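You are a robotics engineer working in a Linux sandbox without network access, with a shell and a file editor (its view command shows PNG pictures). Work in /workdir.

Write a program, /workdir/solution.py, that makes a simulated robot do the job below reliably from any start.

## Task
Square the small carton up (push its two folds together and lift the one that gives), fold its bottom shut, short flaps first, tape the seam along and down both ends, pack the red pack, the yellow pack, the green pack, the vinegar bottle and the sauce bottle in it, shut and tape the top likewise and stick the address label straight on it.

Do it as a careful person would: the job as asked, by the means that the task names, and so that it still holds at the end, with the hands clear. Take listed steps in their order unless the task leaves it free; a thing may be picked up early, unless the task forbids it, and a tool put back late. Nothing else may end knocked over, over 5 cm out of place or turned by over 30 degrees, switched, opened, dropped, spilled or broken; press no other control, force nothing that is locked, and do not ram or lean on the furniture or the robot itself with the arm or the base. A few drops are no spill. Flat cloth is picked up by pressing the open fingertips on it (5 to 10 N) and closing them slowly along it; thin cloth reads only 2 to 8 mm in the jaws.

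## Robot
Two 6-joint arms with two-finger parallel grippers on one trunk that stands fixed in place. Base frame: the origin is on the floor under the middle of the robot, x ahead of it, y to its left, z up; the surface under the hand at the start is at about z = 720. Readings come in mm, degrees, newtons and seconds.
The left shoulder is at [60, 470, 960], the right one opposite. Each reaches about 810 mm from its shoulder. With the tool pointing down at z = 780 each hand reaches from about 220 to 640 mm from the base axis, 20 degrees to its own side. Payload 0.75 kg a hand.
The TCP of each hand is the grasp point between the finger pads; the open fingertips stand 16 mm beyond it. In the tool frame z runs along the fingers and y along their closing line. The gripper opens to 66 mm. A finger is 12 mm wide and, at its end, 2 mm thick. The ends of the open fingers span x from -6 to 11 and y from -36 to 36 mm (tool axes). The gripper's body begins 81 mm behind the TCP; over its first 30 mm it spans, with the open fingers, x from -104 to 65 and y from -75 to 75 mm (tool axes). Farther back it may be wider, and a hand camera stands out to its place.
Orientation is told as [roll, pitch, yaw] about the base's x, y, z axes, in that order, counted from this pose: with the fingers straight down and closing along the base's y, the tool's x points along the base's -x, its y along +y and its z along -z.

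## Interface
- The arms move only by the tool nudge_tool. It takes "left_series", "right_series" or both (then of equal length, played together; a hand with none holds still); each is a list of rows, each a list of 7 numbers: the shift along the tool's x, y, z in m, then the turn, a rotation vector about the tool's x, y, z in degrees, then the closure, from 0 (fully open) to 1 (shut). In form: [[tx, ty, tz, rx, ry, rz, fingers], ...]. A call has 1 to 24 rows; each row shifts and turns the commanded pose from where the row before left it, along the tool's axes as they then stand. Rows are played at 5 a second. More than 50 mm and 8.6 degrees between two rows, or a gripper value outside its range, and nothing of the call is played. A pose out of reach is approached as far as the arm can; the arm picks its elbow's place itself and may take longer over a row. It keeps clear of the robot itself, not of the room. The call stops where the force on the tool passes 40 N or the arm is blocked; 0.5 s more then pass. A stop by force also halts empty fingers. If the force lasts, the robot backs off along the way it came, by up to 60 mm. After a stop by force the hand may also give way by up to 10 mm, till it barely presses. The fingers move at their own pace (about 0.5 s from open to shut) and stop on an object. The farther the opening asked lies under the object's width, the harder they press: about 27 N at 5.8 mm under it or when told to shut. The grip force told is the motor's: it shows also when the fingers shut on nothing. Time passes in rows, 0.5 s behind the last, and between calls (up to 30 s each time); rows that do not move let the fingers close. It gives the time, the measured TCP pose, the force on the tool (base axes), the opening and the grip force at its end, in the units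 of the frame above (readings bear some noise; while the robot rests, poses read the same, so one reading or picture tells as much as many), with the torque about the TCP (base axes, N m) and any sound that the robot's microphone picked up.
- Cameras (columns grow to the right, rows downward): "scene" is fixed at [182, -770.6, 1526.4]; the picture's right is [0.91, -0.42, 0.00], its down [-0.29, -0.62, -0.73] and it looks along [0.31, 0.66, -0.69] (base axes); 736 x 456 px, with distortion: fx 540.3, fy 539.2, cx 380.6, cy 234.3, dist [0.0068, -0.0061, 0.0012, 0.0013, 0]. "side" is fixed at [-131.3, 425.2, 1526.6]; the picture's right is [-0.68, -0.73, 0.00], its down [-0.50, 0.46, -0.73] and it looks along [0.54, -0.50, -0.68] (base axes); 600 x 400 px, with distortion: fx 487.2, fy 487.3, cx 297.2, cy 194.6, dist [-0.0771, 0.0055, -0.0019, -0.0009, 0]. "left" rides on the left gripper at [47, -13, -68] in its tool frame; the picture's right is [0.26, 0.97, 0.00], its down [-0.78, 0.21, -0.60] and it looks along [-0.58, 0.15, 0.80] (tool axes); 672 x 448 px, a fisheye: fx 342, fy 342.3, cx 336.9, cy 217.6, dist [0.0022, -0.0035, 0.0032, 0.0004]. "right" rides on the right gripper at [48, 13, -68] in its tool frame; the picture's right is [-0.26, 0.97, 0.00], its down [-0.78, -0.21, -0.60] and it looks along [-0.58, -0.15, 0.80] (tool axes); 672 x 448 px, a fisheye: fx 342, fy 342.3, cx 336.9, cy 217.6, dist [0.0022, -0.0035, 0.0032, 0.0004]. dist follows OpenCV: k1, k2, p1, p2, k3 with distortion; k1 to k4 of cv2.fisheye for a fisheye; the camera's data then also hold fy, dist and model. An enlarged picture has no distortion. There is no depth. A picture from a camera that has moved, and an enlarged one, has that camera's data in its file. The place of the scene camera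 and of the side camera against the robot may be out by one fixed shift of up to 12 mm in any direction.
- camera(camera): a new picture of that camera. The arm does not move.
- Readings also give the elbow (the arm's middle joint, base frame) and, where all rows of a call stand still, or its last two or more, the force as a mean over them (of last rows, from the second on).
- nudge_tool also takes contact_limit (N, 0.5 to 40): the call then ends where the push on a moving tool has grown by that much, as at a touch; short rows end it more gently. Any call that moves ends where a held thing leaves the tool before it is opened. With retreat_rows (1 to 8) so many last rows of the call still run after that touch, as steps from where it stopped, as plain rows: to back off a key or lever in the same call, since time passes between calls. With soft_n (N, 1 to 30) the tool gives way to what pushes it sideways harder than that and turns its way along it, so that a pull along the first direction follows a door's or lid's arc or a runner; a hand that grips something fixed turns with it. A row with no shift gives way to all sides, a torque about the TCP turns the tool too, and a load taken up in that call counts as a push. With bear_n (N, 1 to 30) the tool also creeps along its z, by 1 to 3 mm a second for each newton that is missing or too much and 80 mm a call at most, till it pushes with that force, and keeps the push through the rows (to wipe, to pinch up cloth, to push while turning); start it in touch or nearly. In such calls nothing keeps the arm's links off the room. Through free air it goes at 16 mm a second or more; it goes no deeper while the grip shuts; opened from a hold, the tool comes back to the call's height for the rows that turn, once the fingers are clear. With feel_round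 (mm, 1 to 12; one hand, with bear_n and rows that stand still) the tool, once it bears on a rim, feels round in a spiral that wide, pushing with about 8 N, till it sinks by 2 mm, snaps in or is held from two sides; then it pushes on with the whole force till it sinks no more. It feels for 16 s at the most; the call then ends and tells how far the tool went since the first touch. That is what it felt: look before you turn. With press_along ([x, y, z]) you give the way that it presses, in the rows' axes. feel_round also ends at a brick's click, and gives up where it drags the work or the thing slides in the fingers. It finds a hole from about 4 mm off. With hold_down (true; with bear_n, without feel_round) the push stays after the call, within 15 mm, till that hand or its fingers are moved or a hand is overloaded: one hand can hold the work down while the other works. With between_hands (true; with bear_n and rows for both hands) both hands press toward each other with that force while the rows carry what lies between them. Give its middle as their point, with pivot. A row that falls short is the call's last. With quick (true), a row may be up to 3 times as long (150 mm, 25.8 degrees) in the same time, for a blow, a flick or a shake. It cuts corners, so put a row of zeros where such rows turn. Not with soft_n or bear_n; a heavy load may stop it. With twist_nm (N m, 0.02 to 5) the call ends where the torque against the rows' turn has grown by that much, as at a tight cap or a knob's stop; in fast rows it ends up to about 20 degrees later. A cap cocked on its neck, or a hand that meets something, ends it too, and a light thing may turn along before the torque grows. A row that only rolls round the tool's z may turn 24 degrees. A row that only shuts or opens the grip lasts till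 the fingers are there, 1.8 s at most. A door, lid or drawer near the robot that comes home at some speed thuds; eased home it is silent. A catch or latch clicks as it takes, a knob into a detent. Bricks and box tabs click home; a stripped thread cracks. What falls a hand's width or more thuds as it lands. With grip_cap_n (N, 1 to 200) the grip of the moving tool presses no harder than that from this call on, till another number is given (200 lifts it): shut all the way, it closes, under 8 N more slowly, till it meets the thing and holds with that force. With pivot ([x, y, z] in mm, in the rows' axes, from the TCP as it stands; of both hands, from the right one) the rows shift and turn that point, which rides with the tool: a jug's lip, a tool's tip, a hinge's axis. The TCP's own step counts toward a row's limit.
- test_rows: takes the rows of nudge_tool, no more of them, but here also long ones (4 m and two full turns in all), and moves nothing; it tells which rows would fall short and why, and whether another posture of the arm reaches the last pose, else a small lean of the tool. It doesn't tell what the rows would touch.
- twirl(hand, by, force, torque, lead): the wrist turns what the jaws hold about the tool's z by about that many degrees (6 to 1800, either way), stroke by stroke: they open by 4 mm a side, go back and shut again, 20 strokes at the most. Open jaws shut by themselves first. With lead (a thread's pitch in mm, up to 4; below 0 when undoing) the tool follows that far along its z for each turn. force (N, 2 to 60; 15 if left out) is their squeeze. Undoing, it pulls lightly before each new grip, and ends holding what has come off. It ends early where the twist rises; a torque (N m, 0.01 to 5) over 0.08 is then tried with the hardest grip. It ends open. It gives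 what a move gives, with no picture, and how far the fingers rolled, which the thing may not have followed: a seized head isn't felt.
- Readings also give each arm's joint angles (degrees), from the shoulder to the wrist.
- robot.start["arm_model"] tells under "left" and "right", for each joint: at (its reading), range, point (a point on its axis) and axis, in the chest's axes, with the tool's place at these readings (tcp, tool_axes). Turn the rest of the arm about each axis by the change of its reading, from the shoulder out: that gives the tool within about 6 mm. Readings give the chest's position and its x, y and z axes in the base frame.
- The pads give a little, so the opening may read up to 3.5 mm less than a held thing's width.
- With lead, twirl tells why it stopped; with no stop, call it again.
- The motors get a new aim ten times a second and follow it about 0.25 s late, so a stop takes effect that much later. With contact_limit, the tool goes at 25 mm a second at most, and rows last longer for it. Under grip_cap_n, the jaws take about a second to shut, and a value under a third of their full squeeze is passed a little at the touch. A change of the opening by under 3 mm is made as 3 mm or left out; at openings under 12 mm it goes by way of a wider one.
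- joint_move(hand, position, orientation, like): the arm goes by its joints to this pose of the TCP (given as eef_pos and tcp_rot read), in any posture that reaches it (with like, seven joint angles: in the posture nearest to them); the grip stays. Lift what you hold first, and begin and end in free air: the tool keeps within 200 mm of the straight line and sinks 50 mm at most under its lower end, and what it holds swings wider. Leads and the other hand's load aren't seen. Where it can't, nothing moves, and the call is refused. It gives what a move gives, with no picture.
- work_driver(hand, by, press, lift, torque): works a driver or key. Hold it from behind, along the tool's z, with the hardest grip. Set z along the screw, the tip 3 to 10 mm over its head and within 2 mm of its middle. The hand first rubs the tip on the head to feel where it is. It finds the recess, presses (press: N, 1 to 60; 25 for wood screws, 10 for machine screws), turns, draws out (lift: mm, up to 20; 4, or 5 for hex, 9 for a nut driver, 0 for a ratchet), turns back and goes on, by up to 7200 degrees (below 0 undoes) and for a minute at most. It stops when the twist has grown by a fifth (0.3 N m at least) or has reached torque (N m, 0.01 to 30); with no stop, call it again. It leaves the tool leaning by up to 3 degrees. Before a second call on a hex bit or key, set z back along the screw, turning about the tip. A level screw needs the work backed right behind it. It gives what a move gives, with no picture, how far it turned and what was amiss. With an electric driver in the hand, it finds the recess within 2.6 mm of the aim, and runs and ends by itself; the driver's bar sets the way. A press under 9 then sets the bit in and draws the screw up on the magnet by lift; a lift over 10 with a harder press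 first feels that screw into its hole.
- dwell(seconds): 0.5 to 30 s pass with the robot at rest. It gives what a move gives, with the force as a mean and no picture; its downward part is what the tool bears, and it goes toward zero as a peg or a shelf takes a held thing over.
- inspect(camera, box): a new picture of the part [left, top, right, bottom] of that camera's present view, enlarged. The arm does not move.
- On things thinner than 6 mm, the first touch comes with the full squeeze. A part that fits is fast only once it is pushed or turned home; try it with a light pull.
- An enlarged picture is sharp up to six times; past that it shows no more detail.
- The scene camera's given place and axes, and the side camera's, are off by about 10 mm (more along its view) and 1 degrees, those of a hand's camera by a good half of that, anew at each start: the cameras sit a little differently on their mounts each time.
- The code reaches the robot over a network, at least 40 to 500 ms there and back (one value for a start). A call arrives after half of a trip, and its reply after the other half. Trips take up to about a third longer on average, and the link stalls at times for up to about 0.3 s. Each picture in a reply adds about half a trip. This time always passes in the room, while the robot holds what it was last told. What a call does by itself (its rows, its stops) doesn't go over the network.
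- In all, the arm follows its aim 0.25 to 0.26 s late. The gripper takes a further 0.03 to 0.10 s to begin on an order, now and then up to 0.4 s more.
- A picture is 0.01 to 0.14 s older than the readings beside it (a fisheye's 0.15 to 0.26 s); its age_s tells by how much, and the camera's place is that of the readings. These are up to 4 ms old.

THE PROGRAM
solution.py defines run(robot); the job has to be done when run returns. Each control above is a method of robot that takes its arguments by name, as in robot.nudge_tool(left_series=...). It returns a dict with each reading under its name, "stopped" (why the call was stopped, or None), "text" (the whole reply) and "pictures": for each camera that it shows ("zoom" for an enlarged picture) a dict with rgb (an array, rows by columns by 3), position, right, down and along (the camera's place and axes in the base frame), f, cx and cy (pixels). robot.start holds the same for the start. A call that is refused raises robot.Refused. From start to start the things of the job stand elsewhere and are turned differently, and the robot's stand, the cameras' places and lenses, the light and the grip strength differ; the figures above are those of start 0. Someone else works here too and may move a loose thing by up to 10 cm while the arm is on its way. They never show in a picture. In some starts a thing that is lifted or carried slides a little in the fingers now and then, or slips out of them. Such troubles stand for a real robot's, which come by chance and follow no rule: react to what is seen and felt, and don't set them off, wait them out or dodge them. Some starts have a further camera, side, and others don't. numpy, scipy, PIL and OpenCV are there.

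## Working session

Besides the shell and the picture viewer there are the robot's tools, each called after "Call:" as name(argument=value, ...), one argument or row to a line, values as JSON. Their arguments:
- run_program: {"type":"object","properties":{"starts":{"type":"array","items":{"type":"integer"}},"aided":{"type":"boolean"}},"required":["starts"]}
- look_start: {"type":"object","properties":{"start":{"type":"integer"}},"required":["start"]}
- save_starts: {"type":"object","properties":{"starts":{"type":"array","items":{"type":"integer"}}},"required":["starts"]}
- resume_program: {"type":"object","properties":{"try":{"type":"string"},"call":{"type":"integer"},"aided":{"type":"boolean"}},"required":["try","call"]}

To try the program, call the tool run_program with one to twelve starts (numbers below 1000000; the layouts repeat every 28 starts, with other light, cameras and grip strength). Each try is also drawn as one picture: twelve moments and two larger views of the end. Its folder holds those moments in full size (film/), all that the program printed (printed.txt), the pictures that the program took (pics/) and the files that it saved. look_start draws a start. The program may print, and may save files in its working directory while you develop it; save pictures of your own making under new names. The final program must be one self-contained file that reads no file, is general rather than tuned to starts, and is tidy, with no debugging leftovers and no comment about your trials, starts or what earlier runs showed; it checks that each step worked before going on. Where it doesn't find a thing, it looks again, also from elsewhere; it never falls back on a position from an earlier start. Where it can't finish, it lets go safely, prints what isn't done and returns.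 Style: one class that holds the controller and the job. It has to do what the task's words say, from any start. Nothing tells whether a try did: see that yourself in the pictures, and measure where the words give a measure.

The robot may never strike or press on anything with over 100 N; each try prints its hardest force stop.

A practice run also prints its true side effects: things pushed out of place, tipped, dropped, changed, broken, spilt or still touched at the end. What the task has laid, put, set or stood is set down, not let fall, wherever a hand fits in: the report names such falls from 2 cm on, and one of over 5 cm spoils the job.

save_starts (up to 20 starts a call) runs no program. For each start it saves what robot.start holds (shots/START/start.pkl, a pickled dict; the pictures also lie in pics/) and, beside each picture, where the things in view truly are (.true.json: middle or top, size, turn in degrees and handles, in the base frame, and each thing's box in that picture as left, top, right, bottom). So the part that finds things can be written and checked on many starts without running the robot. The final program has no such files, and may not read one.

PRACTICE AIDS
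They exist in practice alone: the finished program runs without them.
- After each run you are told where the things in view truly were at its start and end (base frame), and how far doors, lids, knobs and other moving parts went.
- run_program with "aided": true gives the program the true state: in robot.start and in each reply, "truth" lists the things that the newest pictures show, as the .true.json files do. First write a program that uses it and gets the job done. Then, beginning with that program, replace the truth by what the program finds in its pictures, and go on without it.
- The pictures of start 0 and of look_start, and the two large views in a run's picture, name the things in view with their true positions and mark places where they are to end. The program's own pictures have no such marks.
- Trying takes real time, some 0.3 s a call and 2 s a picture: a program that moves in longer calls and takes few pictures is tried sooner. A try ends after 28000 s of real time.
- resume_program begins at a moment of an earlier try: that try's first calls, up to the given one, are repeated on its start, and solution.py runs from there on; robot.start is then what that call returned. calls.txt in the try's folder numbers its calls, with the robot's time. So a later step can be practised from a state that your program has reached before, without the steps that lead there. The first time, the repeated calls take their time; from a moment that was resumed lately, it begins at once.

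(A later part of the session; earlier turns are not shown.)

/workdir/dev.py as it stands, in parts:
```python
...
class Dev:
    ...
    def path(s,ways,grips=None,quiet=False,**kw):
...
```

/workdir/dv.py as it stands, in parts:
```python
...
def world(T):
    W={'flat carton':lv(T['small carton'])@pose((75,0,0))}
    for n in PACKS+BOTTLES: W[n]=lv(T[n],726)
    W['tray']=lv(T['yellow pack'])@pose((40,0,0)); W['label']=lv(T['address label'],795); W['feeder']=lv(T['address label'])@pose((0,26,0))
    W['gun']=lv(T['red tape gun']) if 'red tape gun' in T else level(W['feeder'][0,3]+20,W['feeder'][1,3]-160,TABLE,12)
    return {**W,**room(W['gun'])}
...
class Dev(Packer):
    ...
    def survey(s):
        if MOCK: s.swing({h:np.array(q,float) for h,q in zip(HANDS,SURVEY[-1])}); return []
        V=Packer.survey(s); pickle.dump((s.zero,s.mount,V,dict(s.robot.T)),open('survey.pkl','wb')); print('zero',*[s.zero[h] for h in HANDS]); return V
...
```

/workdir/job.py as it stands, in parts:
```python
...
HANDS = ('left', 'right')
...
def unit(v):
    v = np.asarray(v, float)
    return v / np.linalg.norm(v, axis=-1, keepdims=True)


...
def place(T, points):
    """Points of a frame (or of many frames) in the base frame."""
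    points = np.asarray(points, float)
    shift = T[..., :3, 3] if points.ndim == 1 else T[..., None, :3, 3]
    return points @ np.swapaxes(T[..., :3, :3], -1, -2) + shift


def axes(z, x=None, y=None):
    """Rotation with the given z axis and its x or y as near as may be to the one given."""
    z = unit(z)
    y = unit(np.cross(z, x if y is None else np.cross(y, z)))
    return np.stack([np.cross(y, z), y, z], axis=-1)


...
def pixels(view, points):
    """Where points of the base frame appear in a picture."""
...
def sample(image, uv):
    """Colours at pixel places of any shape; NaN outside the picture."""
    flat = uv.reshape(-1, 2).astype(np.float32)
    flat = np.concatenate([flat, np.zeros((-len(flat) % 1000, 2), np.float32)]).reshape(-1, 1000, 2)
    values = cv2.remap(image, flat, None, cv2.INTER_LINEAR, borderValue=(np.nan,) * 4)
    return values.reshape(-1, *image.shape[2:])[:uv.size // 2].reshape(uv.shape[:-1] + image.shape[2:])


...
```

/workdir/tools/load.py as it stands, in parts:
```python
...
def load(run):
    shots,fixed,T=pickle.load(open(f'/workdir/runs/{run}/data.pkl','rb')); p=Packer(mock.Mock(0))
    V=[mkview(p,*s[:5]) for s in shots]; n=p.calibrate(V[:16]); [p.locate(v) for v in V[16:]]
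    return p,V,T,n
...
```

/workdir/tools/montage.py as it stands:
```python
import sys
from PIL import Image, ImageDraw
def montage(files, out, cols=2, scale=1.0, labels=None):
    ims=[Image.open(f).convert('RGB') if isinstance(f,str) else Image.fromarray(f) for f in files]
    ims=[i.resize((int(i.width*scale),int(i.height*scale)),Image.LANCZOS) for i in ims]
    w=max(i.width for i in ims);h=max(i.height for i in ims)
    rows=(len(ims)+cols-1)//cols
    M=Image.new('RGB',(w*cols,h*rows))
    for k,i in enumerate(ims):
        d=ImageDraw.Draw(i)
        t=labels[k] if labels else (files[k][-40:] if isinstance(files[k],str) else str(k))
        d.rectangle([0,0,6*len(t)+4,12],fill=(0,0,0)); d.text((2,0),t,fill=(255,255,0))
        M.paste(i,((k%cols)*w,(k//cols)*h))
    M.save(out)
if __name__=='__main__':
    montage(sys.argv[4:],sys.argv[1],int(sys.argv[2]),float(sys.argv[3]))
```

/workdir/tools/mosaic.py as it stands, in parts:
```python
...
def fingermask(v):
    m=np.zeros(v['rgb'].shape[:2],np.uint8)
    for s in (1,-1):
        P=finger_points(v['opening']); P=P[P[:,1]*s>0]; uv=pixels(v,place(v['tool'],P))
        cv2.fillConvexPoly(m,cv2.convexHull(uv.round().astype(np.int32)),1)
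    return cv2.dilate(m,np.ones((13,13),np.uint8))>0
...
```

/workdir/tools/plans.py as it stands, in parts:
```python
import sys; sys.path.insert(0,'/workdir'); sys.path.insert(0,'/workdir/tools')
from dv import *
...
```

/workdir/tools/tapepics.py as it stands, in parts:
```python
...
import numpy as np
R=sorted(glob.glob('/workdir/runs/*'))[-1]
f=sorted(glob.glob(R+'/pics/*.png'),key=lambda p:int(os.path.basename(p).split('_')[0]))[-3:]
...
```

View /workdir/view/m.png

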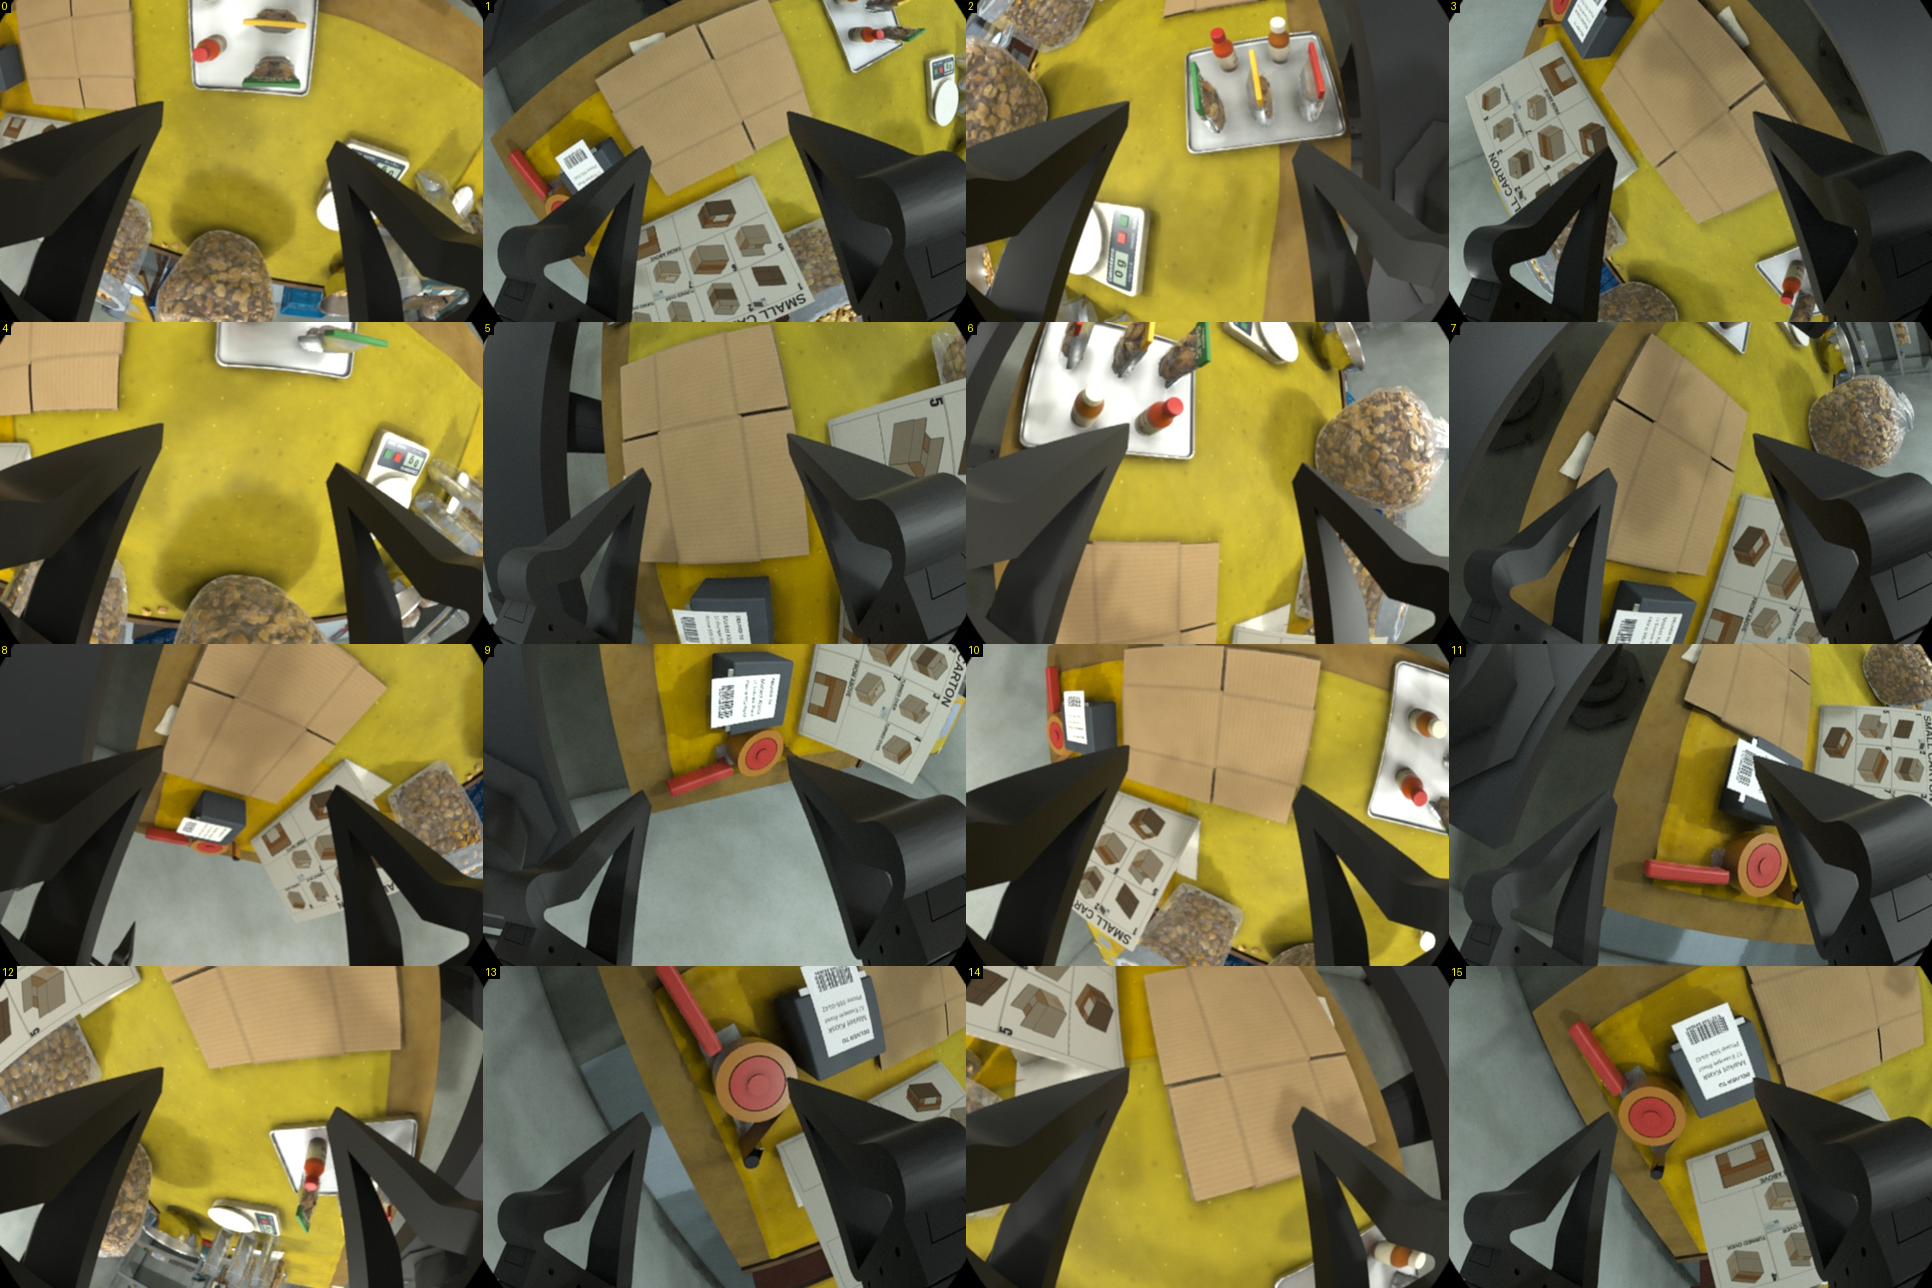

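```bash
cd /workdir; cat > tools/data.py <<'E'
import sys,pickle,glob,warnings; sys.path.insert(0,'/workdir'); sys.path.insert(0,'/workdir/tools')
from dv import *
SURVEYS=['cal/v0.pkl','cal/v1.pkl','cal/v7.pkl']+sorted(glob.glob('/workdir/runs/*/survey.pkl'))
def surveys():
    for f in SURVEYS:
        z,m,V,T=pickle.load(open(f if f[0]=='/' else '/workdir/'+f,'rb')); yield f.replace('/workdir/runs/','').replace('/survey.pkl',''),z,m,V,T
E
python3 - <<'E'
import sys; sys.path.insert(0,'tools')
from data import *
from mosaic import fingermask
np.set_printoptions(precision=2,suppress=True,linewidth=200)
def ch(c): l=np.log(np.asarray(c,float)+10); return np.array([l[0]-l[1],l[1]-l[2],l.mean()])
for f,z,m,V,T in surveys():
    W=world(T)
    pts={'card':place(W['flat carton'],[(60,20,11),(-100,-20,11)]),'red':place(W['red pack'],[(0,0,108),(15,0,108)]),'yel':place(W['yellow pack'],[(0,0,108),(15,0,108)]),'green':place(W['green pack'],[(0,0,108),(15,0,108)]),'vin':place(W['vinegar bottle'],[(0,0,90)]),'sauce':place(W['sauce bottle'],[(0,0,90)]),'label':place(W['label'],[(32,50,0),(-32,50,0)]),'gun':place(W['gun'],[(-90,-15,40)])}
    for h in HANDS:
        o={}
        for n,P in pts.items():
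            c=[]
            for v in V:
                if v['hand']!=h: continue
                im=v['rgb'].astype('f'); im[fingermask(v)]=np.nan; c+=list(sample(im,pixels(v,P)))
            c=np.array(c); c=c[~np.isnan(c[:,0])]
            o[n]=np.median(c,0) if len(c) else np.full(3,np.nan)
        fg=np.median(np.concatenate([v['rgb'][cv2.erode(fingermask(v).astype('B'),np.ones((31,31),'B'))>0] for v in V if v['hand']==h]),0)
        print(f[-10:],h[0],'fing',fg.astype(int),*[f"{n} {ch(c)[0]:.2f} {ch(c)[1]:.2f} {ch(c)[2]:.1f}" for n,c in o.items()],sep='|')
E
```

```text
cal/v0.pkl|l|fing|[32 31 24]|card 0.16 0.33 4.9|red 0.88 0.11 4.5|yel 0.17 0.82 5.0|green -0.50 0.45 4.6|vin -0.00 0.05 5.5|sauce 0.76 0.05 4.8|label -0.01 0.00 5.5|gun 0.88 0.09 4.5
cal/v0.pkl|r|fing|[37 35 30]|card 0.21 0.34 4.9|red 0.82 0.13 4.6|yel 0.22 0.96 4.7|green -0.36 0.48 4.4|vin 0.03 0.06 5.5|sauce 0.82 0.09 4.8|label 0.03 0.04 5.5|gun 0.88 0.13 4.6
cal/v1.pkl|l|fing|[33 32 26]|card 0.17 0.30 5.0|red 0.92 0.18 4.3|yel 0.19 0.82 4.8|green -0.48 0.40 4.6|vin 0.00 0.02 5.5|sauce 0.82 0.06 4.8|label -0.01 0.01 5.5|gun 0.82 0.08 4.6
cal/v1.pkl|r|fing|[30 30 26]|card 0.16 0.30 4.9|red 0.96 0.22 4.1|yel 0.19 1.15 4.3|green -0.55 0.48 4.2|vin 0.00 0.05 5.4|sauce 0.65 0.03 4.9|label -0.01 0.02 5.5|gun 0.80 0.08 4.6
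cal/v7.pkl|l|fing|[41 39 32]|card 0.17 0.30 5.2|red 0.20 0.26 5.2|yel 0.04 0.52 5.3|green -0.20 0.34 5.2|vin 0.00 0.00 5.6|sauce 0.68 0.05 5.0|label -0.02 0.00 5.3|gun 0.85 0.10 4.8
cal/v7.pkl|r|fing|[39 37 34]|card 0.18 0.29 5.1|red 0.16 0.33 5.3|yel 0.10 0.93 5.1|green -0.21 0.21 5.2|vin 0.00 0.01 5.6|sauce 0.65 0.09 5.0|label 0.00 -0.00 5.5|gun 0.95 0.11 4.6
63_start13|l|fing|[39 34 26]|card 0.24 0.35 5.0|red 0.39 0.59 5.0|yel 0.25 0.55 4.9|green -0.08 0.28 5.1|vin 0.03 0.03 5.5|sauce 0.81 0.07 4.9|label 0.02 0.02 5.4|gun 0.90 0.16 4.6
63_start13|r|fing|[34 33 30]|card 0.18 0.31 5.0|red 0.32 0.21 5.1|yel 0.11 0.53 5.1|green nan nan nan|vin -0.02 0.01 5.6|sauce nan nan nan|label -0.03 -0.01 5.5|gun 0.94 0.11 4.5
063_start2|l|fing|[34 33 27]|card 0.17 0.33 5.0|red 0.56 0.17 5.0|yel 0.09 0.78 5.2|green -0.24 0.35 4.9|vin 0.00 0.03 5.6|sauce 0.77 0.06 4.9|label -0.02 0.01 5.1|gun 0.80 0.10 4.7
063_start2|r|fing|[35 35 32]|card 0.14 0.30 5.0|red 0.38 0.27 4.9|yel 0.06 0.44 5.1|green -0.31 0.29 4.9|vin -0.02 0.04 5.5|sauce 0.76 0.07 4.8|label -0.04 -0.01 5.2|gun 0.80 0.10 4.7
64_start13|l|fing|[39 34 26]|card 0.24 0.35 5.0|red 0.33 0.64 5.0|yel 0.28 0.55 4.9|green -0.09 0.28 5.1|vin 0.02 0.03 5.5|sauce 0.80 0.08 4.9|label 0.02 0.03 5.5|gun 0.96 0.14 4.6
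64_start13|r|fing|[34 33 30]|card 0.18 0.31 5.0|red 0.37 0.21 5.0|yel 0.12 0.57 5.1|green nan nan nan|vin -0.02 0.00 5.6|sauce nan nan nan|label -0.03 -0.01 5.5|gun 0.91 0.09 4.6
064_start8|l|fing|[36 35 28]|card 0.17 0.31 5.0|red 0.80 0.11 4.9|yel 0.07 0.75 5.3|green -0.45 0.40 5.1|vin -0.00 0.00 5.6|sauce 0.80 0.08 4.9|label -0.01 0.01 5.5|gun 0.89 0.11 4.7
064_start8|r|fing|[37 36 31]|card 0.17 0.34 4.9|red 0.88 0.20 4.3|yel 0.17 0.99 4.6|green -0.47 0.51 4.3|vin nan nan nan|sauce nan nan nan|label -0.01 0.04 5.5|gun 0.97 0.14 4.4
65_start13|l|fing|[39 34 26]|card 0.24 0.35 5.0|red 0.30 0.68 5.0|yel 0.29 0.53 4.9|green -0.04 0.24 5.2|vin 0.02 0.04 5.5|sauce 0.80 0.08 4.9|label 0.02 0.02 5.4|gun 0.94 0.14 4.6
65_start13|r|fing|[34 33 30]|card 0.17 0.31 5.0|red 0.35 0.28 5.0|yel 0.11 0.59 5.1|green nan nan nan|vin -0.02 0.00 5.6|sauce nan nan nan|label -0.03 -0.02 5.5|gun 0.90 0.12 4.6
065_start3|l|fing|[39 38 30]|card 0.17 0.36 5.1|red 0.88 0.16 4.8|yel 0.14 0.99 5.2|green -0.48 0.45 4.9|vin 0.00 0.03 5.6|sauce 0.78 0.10 4.9|label -0.01 0.02 5.5|gun 0.77 0.14 4.6
065_start3|r|fing|[36 38 34]|card 0.13 0.33 4.9|red nan nan nan|yel 0.11 0.82 5.1|green -0.43 0.42 4.6|vin nan nan nan|sauce 0.77 0.05 4.8|label -0.04 0.01 5.5|gun 0.87 0.11 4.5
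```

```bash
cd /workdir; python3 - <<'E'
import sys; sys.path.insert(0,'tools')
from data import *
from montage import montage
def rect(v,at,r,n=300):
    e=v['pose'][:3,3]; R=axes(at-e,y=-Z if abs(unit(at-e)[2])<.97 else X); g=np.linspace(-r,r,n)
    P=at+g[None,:,None]*R[:,0]+g[:,None,None]*R[:,1]
    return np.nan_to_num(sample(v['rgb'].astype('f'),pixels(v,P))).astype('B')
z,m,V,T=pickle.load(open('runs/065_start3/survey.pkl','rb')); W=world(T)
ims=[rect(V[k],place(W[n],p),r) for n,p,r,ks in [('vinegar bottle',(0,0,50),60,(2,6)),('sauce bottle',(0,0,50),60,(6,12)),('red pack',(0,0,60),70,(2,)),('yellow pack',(0,0,60),70,(2,0,6)),('green pack',(0,0,60),70,(2,4)),('gun',(0,0,30),170,(11,13,15,9)),('label',(0,10,-20),100,(15,9,8,13))] for k in ks]
montage(ims,'view/m.png',6,1)
E
```

```text
(no output)
```

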